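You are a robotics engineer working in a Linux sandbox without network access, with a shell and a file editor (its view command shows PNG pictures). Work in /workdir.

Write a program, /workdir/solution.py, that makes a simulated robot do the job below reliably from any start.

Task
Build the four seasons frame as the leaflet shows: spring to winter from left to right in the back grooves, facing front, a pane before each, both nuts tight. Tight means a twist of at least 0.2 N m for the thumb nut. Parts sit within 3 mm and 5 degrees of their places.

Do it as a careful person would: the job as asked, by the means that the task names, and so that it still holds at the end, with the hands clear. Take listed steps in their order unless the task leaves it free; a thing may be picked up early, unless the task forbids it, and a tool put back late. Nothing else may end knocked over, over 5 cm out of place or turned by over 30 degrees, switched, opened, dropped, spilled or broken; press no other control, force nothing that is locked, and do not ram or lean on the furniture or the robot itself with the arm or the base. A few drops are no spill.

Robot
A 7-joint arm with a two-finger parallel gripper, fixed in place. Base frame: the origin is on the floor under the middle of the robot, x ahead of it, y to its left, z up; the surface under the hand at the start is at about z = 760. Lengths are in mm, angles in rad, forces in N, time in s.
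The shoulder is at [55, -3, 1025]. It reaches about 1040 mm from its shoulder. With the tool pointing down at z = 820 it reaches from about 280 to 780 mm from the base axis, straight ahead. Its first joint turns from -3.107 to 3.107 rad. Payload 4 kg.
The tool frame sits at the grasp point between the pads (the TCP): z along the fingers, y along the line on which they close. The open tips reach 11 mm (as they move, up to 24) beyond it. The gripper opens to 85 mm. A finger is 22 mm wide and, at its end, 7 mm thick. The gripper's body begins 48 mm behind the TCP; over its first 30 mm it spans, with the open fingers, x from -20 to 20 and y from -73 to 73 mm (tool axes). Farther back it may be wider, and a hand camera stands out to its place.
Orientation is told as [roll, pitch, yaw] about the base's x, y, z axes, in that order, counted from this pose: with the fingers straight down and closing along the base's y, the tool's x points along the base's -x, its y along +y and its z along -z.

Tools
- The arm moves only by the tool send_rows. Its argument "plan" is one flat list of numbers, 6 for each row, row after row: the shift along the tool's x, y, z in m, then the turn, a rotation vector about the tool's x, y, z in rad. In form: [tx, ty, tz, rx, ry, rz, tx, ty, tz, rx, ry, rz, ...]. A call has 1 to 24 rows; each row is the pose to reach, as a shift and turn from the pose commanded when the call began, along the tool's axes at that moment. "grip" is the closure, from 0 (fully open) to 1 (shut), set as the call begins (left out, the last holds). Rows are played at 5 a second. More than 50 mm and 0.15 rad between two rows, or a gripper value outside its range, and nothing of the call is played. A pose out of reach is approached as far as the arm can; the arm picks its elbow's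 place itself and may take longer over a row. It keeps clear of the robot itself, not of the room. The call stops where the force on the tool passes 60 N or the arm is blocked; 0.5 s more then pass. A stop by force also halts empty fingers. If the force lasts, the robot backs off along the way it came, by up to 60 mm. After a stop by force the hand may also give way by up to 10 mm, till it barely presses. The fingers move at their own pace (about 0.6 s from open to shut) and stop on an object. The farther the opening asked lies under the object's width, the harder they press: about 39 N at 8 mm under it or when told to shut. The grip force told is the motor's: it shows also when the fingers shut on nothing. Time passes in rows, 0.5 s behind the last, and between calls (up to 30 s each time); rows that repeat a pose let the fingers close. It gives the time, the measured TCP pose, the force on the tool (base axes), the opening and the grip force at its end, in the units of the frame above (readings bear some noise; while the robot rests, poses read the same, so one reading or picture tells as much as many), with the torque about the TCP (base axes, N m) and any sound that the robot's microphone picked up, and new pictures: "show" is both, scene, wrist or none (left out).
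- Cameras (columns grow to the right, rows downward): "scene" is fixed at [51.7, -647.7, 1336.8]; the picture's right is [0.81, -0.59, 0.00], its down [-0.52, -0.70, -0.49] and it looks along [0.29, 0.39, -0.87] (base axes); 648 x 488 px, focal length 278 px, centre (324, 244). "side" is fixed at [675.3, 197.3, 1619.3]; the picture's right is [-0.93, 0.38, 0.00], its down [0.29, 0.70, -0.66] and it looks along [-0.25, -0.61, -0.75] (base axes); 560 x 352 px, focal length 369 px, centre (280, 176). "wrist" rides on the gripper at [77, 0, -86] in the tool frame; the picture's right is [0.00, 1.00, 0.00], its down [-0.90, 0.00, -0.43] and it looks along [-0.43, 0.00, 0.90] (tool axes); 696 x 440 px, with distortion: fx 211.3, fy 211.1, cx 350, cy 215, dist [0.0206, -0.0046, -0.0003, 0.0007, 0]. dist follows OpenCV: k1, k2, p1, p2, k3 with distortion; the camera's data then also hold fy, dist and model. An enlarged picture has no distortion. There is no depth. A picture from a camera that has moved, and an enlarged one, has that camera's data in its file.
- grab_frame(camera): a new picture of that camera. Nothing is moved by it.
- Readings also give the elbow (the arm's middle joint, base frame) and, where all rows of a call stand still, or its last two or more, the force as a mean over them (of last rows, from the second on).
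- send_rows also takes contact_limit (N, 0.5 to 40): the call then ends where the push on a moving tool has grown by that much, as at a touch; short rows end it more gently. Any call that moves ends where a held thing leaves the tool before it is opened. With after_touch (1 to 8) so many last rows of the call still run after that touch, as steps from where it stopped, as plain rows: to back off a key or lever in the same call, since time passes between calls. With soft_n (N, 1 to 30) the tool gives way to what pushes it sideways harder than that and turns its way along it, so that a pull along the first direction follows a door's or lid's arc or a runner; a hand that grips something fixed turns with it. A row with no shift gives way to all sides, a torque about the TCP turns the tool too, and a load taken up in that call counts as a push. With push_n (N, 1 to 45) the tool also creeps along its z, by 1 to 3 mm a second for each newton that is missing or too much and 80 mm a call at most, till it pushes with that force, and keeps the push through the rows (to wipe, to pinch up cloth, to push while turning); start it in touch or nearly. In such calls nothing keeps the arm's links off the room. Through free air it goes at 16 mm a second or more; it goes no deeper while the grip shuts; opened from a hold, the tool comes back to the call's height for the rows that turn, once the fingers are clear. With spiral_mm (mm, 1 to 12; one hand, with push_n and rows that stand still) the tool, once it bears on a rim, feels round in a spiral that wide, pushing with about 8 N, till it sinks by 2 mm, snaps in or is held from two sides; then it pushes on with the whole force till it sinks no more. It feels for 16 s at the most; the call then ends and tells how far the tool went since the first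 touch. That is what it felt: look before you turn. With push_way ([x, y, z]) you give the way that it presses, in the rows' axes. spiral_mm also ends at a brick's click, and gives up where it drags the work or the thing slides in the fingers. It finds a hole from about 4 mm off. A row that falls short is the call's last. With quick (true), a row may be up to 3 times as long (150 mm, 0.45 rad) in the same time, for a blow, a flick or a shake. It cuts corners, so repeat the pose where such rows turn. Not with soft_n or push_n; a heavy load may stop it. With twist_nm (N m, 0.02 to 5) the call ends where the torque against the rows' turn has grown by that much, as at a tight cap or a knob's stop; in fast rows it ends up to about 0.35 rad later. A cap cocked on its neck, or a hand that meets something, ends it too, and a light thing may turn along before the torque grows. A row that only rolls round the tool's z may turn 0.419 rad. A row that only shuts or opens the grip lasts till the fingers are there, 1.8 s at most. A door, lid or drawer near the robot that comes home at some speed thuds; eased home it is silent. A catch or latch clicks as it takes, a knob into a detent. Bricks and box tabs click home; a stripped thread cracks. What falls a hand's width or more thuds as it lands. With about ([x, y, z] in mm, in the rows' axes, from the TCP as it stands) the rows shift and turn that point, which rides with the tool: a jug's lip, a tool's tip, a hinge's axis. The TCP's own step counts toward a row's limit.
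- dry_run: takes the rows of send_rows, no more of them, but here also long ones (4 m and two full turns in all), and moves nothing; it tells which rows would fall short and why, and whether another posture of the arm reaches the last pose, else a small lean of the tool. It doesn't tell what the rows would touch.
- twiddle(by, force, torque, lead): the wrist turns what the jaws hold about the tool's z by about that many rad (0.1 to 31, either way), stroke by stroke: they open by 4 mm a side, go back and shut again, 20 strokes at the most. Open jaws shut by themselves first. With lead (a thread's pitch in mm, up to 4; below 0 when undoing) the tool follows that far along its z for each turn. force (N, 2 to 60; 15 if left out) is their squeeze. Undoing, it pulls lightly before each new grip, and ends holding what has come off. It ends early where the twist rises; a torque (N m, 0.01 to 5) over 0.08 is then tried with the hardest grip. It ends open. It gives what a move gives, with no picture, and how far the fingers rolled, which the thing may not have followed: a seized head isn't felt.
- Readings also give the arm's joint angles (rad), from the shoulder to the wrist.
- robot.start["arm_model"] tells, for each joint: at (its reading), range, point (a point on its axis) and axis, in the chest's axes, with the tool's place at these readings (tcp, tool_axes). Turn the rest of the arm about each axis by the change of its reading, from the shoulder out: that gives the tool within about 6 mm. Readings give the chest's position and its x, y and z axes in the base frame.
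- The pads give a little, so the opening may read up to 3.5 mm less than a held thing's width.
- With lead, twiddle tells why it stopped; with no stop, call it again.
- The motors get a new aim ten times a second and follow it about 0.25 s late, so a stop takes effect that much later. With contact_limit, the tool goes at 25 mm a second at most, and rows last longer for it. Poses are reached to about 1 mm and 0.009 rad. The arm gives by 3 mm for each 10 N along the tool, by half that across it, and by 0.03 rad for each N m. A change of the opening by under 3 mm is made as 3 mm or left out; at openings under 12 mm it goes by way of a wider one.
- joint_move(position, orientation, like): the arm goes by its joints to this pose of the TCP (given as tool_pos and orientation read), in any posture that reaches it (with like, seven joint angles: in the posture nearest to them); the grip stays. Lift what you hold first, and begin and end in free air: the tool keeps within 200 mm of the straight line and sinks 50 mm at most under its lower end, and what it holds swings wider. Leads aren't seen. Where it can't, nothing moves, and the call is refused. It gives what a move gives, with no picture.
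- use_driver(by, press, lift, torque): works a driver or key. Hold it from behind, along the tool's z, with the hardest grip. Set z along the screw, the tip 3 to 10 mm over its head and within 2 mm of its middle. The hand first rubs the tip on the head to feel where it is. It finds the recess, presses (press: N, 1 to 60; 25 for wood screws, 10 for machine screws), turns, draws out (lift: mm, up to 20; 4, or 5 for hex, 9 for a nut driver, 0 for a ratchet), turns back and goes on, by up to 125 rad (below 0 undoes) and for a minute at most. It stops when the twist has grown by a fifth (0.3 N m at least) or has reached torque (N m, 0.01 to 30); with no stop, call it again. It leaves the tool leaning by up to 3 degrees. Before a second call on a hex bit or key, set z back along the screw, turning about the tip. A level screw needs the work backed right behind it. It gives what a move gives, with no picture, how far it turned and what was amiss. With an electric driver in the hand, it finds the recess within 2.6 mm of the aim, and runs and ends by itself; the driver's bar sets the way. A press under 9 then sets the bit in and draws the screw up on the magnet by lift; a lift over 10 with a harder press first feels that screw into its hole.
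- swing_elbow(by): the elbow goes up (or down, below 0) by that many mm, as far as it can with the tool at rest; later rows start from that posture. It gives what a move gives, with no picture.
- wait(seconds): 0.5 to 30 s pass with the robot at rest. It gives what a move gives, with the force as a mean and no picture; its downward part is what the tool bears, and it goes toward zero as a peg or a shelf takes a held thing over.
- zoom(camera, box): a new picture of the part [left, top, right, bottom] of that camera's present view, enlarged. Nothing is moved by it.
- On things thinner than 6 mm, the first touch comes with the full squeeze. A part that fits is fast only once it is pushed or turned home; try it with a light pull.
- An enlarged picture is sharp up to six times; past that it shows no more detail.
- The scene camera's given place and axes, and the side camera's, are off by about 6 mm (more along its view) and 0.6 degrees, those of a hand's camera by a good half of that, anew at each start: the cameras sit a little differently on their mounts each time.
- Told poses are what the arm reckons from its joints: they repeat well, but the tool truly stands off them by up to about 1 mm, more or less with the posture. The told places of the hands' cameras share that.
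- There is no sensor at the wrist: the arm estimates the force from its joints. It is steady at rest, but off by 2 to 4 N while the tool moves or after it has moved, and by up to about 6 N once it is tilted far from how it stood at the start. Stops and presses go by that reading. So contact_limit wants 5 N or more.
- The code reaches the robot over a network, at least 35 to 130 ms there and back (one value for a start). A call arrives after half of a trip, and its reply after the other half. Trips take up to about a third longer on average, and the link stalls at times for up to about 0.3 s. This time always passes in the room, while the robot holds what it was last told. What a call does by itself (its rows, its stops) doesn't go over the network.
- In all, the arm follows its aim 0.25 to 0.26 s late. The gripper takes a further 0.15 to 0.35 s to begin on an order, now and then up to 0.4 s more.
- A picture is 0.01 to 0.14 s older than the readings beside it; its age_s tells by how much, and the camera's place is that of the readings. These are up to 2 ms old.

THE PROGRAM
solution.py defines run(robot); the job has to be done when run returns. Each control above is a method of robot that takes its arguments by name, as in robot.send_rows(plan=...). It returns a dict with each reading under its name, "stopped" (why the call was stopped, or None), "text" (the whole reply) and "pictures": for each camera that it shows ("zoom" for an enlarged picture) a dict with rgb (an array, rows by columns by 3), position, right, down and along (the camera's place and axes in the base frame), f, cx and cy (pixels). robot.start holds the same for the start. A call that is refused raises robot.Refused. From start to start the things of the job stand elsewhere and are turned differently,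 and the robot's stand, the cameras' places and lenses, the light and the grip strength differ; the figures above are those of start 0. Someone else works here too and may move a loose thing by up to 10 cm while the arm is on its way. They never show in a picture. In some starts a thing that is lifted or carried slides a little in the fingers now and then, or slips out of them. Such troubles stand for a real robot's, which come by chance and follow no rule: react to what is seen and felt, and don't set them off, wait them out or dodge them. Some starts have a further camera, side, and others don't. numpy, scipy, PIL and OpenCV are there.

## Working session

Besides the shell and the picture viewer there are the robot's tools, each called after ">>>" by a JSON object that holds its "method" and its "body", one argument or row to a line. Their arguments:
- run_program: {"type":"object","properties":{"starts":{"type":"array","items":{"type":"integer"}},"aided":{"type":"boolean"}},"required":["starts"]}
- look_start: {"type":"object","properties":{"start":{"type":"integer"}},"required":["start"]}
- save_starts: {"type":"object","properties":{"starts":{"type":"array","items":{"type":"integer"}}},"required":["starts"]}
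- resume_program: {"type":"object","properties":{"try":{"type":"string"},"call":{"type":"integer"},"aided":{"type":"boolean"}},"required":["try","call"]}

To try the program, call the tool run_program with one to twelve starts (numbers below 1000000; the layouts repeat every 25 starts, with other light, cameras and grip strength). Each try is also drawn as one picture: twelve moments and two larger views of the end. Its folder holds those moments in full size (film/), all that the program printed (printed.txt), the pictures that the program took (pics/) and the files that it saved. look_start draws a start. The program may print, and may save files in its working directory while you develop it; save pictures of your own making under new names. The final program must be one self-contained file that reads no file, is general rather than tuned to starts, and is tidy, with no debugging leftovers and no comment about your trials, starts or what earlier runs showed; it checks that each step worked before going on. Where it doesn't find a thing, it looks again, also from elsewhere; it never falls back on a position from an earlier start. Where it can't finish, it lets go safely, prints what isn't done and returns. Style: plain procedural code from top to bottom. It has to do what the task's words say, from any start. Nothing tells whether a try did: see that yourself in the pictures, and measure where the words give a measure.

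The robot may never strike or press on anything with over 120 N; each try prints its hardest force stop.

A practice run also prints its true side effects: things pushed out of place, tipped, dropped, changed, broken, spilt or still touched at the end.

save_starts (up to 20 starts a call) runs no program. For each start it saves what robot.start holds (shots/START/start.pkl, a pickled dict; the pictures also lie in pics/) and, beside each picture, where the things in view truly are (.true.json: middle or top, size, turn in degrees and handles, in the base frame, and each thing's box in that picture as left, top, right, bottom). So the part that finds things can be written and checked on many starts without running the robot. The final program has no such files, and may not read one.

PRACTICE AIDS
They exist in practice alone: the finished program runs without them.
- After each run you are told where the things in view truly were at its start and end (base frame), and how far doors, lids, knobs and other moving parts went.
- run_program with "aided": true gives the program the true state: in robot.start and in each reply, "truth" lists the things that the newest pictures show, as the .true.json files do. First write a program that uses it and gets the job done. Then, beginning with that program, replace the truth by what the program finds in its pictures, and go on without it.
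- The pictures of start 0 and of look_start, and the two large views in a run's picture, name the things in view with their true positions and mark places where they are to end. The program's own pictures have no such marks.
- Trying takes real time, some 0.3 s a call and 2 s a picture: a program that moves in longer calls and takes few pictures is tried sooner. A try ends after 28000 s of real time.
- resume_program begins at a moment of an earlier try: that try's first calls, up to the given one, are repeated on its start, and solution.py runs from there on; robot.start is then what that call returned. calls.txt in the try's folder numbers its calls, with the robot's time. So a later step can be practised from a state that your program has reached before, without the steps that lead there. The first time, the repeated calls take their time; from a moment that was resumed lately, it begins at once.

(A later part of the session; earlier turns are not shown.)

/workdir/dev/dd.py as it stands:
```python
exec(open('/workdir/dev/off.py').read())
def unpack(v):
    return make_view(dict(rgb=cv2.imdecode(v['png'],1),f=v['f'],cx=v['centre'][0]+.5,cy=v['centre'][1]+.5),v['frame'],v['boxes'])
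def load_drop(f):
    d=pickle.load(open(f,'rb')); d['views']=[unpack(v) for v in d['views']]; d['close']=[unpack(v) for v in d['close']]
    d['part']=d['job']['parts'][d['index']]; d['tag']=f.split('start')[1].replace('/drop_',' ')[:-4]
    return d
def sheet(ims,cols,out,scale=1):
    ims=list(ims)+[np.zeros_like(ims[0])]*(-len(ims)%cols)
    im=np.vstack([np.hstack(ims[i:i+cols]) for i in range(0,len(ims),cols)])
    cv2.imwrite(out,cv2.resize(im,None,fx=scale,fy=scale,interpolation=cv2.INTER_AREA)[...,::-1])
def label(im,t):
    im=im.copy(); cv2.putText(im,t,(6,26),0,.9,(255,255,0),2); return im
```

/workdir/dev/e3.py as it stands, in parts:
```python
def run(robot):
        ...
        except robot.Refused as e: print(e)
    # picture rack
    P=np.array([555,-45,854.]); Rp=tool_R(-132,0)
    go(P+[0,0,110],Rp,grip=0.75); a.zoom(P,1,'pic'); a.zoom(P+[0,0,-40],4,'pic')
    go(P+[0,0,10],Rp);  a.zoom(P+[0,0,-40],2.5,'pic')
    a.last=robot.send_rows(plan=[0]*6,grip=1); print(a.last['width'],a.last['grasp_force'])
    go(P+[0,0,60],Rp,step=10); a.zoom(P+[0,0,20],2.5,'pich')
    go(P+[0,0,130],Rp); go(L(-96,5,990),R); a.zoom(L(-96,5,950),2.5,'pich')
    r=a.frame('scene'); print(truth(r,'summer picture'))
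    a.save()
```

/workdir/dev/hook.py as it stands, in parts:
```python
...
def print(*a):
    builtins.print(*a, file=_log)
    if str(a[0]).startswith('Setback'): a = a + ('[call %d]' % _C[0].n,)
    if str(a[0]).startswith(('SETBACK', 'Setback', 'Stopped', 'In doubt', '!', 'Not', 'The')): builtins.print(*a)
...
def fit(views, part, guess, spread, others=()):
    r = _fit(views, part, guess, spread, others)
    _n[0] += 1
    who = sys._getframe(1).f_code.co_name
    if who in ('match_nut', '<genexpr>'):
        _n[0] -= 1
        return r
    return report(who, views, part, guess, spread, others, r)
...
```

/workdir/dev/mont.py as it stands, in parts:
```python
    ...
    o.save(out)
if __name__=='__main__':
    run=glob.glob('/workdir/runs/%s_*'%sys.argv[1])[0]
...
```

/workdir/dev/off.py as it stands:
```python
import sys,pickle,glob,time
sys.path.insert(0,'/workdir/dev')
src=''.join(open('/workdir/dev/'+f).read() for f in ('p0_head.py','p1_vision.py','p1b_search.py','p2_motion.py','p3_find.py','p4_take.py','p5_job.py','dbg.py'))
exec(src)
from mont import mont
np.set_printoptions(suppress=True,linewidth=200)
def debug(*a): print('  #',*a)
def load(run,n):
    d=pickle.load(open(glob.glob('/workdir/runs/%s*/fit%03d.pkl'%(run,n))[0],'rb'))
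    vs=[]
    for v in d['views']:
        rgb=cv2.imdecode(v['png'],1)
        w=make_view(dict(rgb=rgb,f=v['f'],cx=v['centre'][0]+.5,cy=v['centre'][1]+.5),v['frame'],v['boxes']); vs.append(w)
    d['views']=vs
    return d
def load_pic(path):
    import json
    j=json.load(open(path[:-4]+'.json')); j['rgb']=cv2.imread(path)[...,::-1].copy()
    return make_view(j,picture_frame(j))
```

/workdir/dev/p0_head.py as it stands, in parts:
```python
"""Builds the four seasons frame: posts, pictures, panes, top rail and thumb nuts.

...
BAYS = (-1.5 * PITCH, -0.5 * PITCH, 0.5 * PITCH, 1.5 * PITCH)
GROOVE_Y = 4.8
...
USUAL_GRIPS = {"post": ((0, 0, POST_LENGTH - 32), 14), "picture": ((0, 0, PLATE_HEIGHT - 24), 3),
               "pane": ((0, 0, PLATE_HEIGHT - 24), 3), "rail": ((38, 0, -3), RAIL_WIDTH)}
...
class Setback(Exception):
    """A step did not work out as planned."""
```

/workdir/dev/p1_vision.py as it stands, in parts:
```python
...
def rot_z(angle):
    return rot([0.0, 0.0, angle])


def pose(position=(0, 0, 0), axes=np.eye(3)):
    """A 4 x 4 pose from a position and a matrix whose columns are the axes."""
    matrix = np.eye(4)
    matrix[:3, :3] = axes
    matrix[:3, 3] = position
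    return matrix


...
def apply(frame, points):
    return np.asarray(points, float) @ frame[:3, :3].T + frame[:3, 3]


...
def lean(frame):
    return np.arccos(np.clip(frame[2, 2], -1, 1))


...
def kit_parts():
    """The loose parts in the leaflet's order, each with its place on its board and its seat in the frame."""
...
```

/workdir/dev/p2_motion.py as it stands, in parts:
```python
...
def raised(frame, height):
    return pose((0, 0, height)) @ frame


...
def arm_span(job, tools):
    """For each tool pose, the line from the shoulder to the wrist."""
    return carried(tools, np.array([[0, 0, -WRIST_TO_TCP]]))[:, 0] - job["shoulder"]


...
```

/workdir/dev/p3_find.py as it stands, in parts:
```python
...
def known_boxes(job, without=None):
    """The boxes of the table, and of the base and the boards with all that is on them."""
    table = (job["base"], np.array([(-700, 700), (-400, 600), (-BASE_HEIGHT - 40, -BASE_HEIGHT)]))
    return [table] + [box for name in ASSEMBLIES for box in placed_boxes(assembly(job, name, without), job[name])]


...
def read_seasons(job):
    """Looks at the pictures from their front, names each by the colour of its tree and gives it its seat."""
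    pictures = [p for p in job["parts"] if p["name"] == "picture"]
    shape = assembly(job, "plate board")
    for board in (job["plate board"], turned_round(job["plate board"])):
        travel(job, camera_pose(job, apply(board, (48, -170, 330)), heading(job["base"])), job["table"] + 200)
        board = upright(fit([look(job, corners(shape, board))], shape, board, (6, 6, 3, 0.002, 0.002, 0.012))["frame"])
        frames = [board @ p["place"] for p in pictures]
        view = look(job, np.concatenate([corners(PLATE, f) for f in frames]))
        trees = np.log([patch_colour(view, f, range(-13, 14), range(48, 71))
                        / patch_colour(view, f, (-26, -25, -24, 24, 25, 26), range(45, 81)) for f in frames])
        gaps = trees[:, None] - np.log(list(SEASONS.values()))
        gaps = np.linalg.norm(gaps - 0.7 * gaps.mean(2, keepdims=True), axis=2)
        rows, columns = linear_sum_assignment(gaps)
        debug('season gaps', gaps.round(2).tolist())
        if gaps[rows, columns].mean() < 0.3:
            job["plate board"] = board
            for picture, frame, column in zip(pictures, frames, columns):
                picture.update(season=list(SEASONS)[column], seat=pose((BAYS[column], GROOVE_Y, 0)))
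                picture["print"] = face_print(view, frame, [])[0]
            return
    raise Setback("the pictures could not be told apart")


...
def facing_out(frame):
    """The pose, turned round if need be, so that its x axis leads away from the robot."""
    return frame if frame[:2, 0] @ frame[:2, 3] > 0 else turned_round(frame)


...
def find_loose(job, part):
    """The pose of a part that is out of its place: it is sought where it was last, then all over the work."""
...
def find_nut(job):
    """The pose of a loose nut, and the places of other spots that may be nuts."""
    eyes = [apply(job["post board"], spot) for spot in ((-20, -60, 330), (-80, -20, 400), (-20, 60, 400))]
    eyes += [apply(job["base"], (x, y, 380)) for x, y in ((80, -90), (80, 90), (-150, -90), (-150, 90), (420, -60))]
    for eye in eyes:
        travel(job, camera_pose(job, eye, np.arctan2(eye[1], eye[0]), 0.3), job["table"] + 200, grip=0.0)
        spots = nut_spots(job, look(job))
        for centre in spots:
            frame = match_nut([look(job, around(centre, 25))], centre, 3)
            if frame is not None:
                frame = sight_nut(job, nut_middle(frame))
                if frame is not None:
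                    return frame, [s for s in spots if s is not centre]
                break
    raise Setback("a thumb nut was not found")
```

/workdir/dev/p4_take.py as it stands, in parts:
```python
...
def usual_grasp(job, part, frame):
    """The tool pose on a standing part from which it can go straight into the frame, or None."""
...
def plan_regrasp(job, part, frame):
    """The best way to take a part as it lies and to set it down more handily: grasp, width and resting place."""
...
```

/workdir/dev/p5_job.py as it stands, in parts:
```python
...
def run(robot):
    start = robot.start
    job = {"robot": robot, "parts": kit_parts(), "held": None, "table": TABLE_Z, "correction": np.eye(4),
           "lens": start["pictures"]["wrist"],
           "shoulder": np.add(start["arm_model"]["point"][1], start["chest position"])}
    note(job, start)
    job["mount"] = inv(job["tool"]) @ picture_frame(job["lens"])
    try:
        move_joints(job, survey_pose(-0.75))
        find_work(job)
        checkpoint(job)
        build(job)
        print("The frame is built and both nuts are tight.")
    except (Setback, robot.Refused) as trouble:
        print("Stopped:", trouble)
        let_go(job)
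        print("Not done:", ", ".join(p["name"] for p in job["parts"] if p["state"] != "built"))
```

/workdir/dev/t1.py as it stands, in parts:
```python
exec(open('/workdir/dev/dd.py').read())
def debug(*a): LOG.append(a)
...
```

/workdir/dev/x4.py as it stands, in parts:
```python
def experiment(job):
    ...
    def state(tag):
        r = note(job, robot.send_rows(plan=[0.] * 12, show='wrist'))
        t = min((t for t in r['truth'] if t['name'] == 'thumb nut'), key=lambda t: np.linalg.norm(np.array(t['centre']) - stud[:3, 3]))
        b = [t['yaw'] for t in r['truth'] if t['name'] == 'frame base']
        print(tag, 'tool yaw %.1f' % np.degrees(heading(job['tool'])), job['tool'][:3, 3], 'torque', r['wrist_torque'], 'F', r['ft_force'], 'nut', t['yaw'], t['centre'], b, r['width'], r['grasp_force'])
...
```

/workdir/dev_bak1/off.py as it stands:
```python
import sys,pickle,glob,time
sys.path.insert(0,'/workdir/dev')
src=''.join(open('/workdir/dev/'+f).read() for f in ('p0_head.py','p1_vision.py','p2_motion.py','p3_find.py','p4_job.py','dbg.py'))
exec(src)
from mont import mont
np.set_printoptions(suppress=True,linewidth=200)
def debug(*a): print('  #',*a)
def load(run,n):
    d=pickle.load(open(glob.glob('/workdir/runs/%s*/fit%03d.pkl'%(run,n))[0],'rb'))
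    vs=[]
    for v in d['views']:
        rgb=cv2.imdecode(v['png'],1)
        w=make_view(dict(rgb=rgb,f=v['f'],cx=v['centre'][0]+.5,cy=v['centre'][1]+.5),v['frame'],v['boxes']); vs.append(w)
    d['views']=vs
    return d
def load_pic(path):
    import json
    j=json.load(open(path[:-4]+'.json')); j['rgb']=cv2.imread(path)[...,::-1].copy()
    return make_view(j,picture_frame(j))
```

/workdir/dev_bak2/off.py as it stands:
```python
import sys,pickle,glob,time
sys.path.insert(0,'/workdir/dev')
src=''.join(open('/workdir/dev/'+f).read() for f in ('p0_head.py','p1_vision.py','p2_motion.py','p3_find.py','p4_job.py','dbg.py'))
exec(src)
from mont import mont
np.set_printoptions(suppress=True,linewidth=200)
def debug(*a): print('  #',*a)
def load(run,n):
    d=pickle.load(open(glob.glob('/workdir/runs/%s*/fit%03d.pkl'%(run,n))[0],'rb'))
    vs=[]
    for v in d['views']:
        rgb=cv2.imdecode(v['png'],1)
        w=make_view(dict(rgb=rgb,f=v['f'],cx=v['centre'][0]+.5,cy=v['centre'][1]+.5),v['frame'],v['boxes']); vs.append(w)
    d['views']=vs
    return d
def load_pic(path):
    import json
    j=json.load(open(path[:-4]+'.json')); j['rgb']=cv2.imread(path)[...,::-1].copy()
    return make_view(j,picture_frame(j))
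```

```bash
cd /workdir
cat > dev/t2.py <<'E'
exec(open('/workdir/dev/dd.py').read())
import json
def debug(*a): pass
def layout(s):
    T=[t for f in glob.glob('/workdir/shots/%d/pics/*.true.json'%s) for t in json.load(open(f))['things']]
    get=lambda n:[t for t in T if t['name']==n][0]
    fr=lambda t,z,d=0: pose((*t['centre'][:2],z),rot_z(np.radians(t['yaw']+d)))
    job={'parts':kit_parts(),'table':760.,'shoulder':np.array([55.8,-3.5,1024.7])}
    job['base']=fr(get('frame base'),780)
    job['post board']=fr(get('top rail'),768,-90)@pose((-55,0,0))
    job['plate board']=fr(get('summer picture'),768)
    P=np.unique([t['centre'] for t in T if t['name'].endswith('picture')],axis=0)
    job['plate board'][:2,3]=P[:,:2].mean(0); job['plate board']=job['plate board']@pose((-48,1,0))
    assert len(P)==4
    return job
if __name__=='__main__':
  for s in range(25):
    try: job=layout(s)
    except Exception as e: print(s,'no layout',repr(e)); continue
    out=[]
    for i,p in enumerate(job['parts'][:12]):
        if p['seat'] is None: p['seat']=pose((BAYS[i-3],GROOVE_Y,0))
        p['state']='loose'; f=job[p['board']]@p['place']
        if p['name']=='rail': f=facing_out(f)
        g=usual_grasp(job,p,f)
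        if g is None:
            try:
                g,w,r=plan_regrasp(job,p,f); out.append('RE(w%d %s)'%(w,(inv(job['base'])@g)[:3,2].round(1)))
            except Setback: out.append('NONE')
        else:
            d=np.linalg.norm(arm_span(job,[raised(g,20)]))
            top=(inv(f)@g@pose((0,0,24.3)))[2,3]-USUAL_GRIPS[p['name']][0][2]
            out.append('%d%s%s'%(round(np.degrees(np.arcsin(g[2,0]))),'!%d'%d if d>716 else '','^' if top>4 else ''))
        p['state']='built'
    print(s,' '.join(out),flush=True)
E
cat > dev/t3.py <<'E'
exec(open('/workdir/dev/dd.py').read())
def debug(*a): LOG.append(a)
def truth_in(*a): pass
MID={'post':(0,0,51),'picture':(0,0,43),'pane':(0,0,43),'rail':(0,0,5)}
ims=[]
for k in sys.argv[1:]:
  for f in sorted(glob.glob('runs/018*/drop_%s.pkl'%k)):
    d=load_drop(f); job=d['job']; LOG=[]; t=time.time()
    for p,n in zip(job['parts'],kit_parts()): p.update(model=n['model'],tried=[]); p.setdefault('seat',n['seat'])
    part=d['part']; part['last seen']=d['lost']; part['print']=np.random.rand(27*31,3)
    seq=[d['views'],d['close']]
    def look_around(*a): 
        if not seq: raise Setback('out of views')
        return seq.pop(0)
    try:
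        fr=find_loose(job,part); t1=time.time()
    except Setback as e: print(d['tag'],e); continue
    r=fit(d['close'],part['model'],fr,[.01]*3+[0]*3,known_boxes(job))
    msg='%s err %s tilt %d/%d q%.2f n%d %.0fs'%(d['tag'],(apply(fr,MID[k])-d['truth'][0]['centre']).round(1),np.degrees(lean(fr)),d['truth'][0]['tilt'],r['quality'],r['count'],t1-t)
    if usual_grasp(job,part,fr) is not None: print(msg,'USUAL',flush=True); continue
    try:
        g,w,rest=plan_regrasp(job,part,fr); B=inv(job['base'])
        print(msg,'| w',w,(B@g)[:3,2].round(1),'->',(B@rest[0])[:3,3].round(),(B@rest[0]@inv(fr)@g)[:3,2].round(1),[l[1:] for l in LOG if l[0]=='plan' and l[1]==w][0][1:],'%.0fs'%(time.time()-t1),flush=True)
    except Setback as e: print(msg,'| NO PLAN',flush=True)
E
python3 dev/t2.py > /tmp/a.txt 2>&1 & python3 dev/t3.py post picture pane rail > /tmp/b.txt 2>&1; wait; cat /tmp/a.txt; sed 's/np.float64//g' /tmp/b.txt
```

```text
0 0 0 10 0 0 0 -14 0 0 -2 -28 10
1 0 0 10 0 0 0 0 0 0 0 -2 14
2 0 0 0 0 0 0 0 0 0 0 -8 0
3 no layout IndexError('list index out of range')
4 no layout IndexError('list index out of range')
5 no layout IndexError('list index out of range')
6 0 0 4 0 0 0 0 0 0 0 -14 0
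7 no layout IndexError('list index out of range')
8 0 0 0 0 0 0 0 0 0 0 0 0
9 0 0 0 0 0 0 0 0 0 0 0 0
10 0 0 4 0 0 0 0 0 0 0 -8 2
11 no layout IndexError('list index out of range')
12 0 6 18 0 0 0 0 0 0 0 -14 12
13 no layout IndexError('list index out of range')
14 0 0 10 0 0 0 0 0 0 0 0 18
15 0 0 4 0 0 0 0 0 0 0 -10 0
16 0 0 2 0 0 0 0 0 0 0 -8 0
17 0 4 16 0 0 0 -18!723 0 0 0 -28!722 12
18 0 0 2 0 0 0 0 0 0 0 0 4
19 no layout IndexError('list index out of range')
20 0 0 0 0 0 0 -16 0 0 -8 -30 0
21 no layout IndexError('list index out of range')
22 no layout IndexError('list index out of range')
23 0 0 0 0 0 0 0 0 0 0 -12 0
24 0 0 6 0 0 0 -14 0 0 -6 -28 0
110 post err [ 1.  -0.1 -0.3] tilt 86/86 q0.64 n387 6s | w 24 [-0.2 -0.  -1. ] -> [-90. -78. -20.] [ 0.5  0.8 -0.3] (54, (-4.7), (13.7)) 2s
202 post err [ 9.4 -8.   0.7] tilt 89/90 q0.66 n382 7s | w 24 [-0.   0.3 -1. ] -> [-90. -78. -20.] [ 0.5  0.8 -0.3] (41, (-1.5), (13.7)) 1s
215 post err [-0.  -0.  -1.2] tilt 0/0 q0.63 n162 3s USUAL
224 post err [ 0.2 -0.2  0.7] tilt 101/101 q0.62 n402 4s | w 24 [ 0.2  0.3 -0.9] -> [ 58. -88. -13.] [-0.5 -0.  -0.9] (13, (-0.8), (62.7)) 0s
109 picture err [ 0.1 -0.7 -0.3] tilt 89/90 q0.63 n199 3s | w 3 [ 0.  -0.1 -1. ] -> [-219. -103.  -13.] [-1.  -0.1 -0. ] (36, (-4.5), (21.2)) 1s
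110 picture err [ 1.2  0.1 -0.4] tilt 1/1 q0.64 n151 2s USUAL
114 picture err [ 0.2 -1.  -0.3] tilt 0/0 q0.65 n117 3s USUAL
202 picture err [-1.7  0.4  0.5] tilt 16/17 q0.54 n122 3s | w 3 [ 0. -0. -1.] -> [-236. -116.  -12.] [ 0.3  0.  -1. ] (166, (-5.0), (0.5)) 1s
215 picture err [-0.  -0.3 -0.9] tilt 0/1 q0.55 n185 3s USUAL
216 picture err [ 1.3 -0.7 -0.6] tilt 1/1 q0.57 n153 4s USUAL
222 picture err [ 0.6  0.3 -1.4] tilt 1/2 q0.67 n117 4s USUAL
224 picture err [-0.9 -0.6  0.3] tilt 102/102 q0.58 n158 4s | w 56.0 [ 0.1  0.7 -0.7] -> [-230. -115.  -13.] [ 0.1  0.9 -0.5] (19, (4.3), (8.8)) 1s
105 pane err [ 0.   1.1 -0.6] tilt 89/90 q0.59 n190 4s | NO PLAN
109 pane err [ 0.  -0.  -1.3] tilt 36/36 q0.53 n122 3s | w 56.0 [-0.   0.2 -1. ] -> [-313. -114.  -12.] [-0.1  0.7 -0.7] (72, (-4.8), (4.9)) 1s
110 pane err [ 1.  1. -0.] tilt 33/34 q0.63 n156 3s | w 56.0 [ 0.  -0.1 -1. ] -> [-248. -111.  -12.] [ 0.   0.5 -0.9] (124, (-4.4), (2.2)) 1s
114 pane err [ 0.  -0.5 -0.9] tilt 89/90 q0.58 n172 4s | NO PLAN
202 pane err [-1.7 -0.2 -0.5] tilt 6/7 q0.51 n128 3s USUAL
203 pane err [-0.2 -0.1 -1.1] tilt 89/89 q0.58 n205 3s | NO PLAN
207 pane err [-0.1  0.1 -0. ] tilt 89/90 q0.53 n182 4s | NO PLAN
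215 pane err [ 0.1 -0.5 -1.4] tilt 35/36 q0.59 n142 4s | w 56.0 [ 0.   0.2 -1. ] -> [-231. -100.  -12.] [ 0.   0.7 -0.7] (125, (-4.8), (4.9)) 1s
216 pane err [ 1.5  0.3 -1.2] tilt 0/1 q0.69 n100 4s USUAL
220 pane err [-0.2  0.5 -0.8] tilt 33/33 q0.66 n152 3s | w 3 [-0.1  0.  -1. ] -> [-223.  -83.  -12.] [ 0.5  0.  -0.9] (56, (-4.7), (2.2)) 2s
222 pane err [ 0.8  0.1 -1.2] tilt 77/102 q0.59 n195 3s | w 56.0 [-0.3  0.1 -0.9] -> [-223.  -84.  -11.] [ 0.   0.9 -0.5] (5, (6.5), (8.8)) 0s
224 pane err [-0.6  0.3 -0. ] tilt 0/0 q0.69 n133 3s | w 56.0 [ 0.  0. -1.] -> [-230. -115.  -13.] [ 0.  0. -1.] (106, (-5.0), (0.0)) 1s
105 rail err [ 0.9  1.1 -0.6] tilt 3/178 q0.46 n259 8s USUAL
109 rail err [ 0.  -0.5 -0.8] tilt 3/0 q0.51 n241 12s USUAL
114 rail err [ 0.  -0.7 -1.2] tilt 5/0 q0.56 n141 10s | w 28.0 [ 0.2  0.2 -1. ] -> [373.  17.  -5.] [-0.1  0.3 -1. ] (63, (-1.4), (0.5)) 1s
203 rail out of views
207 rail out of views
215 rail err [-1.   0.2 -2. ] tilt 2/2 q0.42 n192 9s USUAL
216 rail err [ 0.4 -0.  -1.6] tilt 10/10 q0.53 n161 10s | w 28.0 [ 0.2 -0.  -1. ] -> [336.   5.  -6.] [-0.  0. -1.] (7, (0.3), (0.0)) 0s
220 rail err [ 0.8 -0.2 -0. ] tilt 13/11 q0.51 n175 10s | w 28.0 [-0.2  0.  -1. ] -> [326.   5.  -5.] [-0.  0. -1.] (156, (-4.5), (0.2)) 1s
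222 rail err [ 1.  -1.1  0. ] tilt 8/173 q0.62 n138 13s | w 28.0 [ 0.1  0.1 -1. ] -> [331.  12.  -6.] [ 0. -0. -1.] (64, (-4.8), (0.2)) 1s
224 rail err [-0.9 -0.4  0.6] tilt 4/180 q0.66 n141 13s USUAL
```

```bash
cd /workdir && wc -l dev/p*.py dev/*.py | tail -40
```

```text
    57 dev/p0_head.py
   396 dev/p1_vision.py
   108 dev/p1b_search.py
   206 dev/p2_motion.py
   333 dev/p3_find.py
   269 dev/p4_take.py
   318 dev/p5_job.py
    45 dev/base.py
    23 dev/dbg.py
    13 dev/dd.py
    85 dev/drops.py
    21 dev/e1.py
    33 dev/e2.py
    38 dev/e3.py
    18 dev/e4.py
    90 dev/hook.py
    18 dev/mont.py
     7 dev/noscrew.py
    19 dev/off.py
    57 dev/p0_head.py
   396 dev/p1_vision.py
   108 dev/p1b_search.py
   206 dev/p2_motion.py
   333 dev/p3_find.py
   269 dev/p4_take.py
   318 dev/p5_job.py
     6 dev/resume.py
    15 dev/scan.py
    21 dev/t1.py
    35 dev/t2.py
    24 dev/t3.py
    18 dev/vis0.py
     6 dev/x1.py
    37 dev/x2.py
    18 dev/x3.py
    18 dev/x4.py
  3982 total
```

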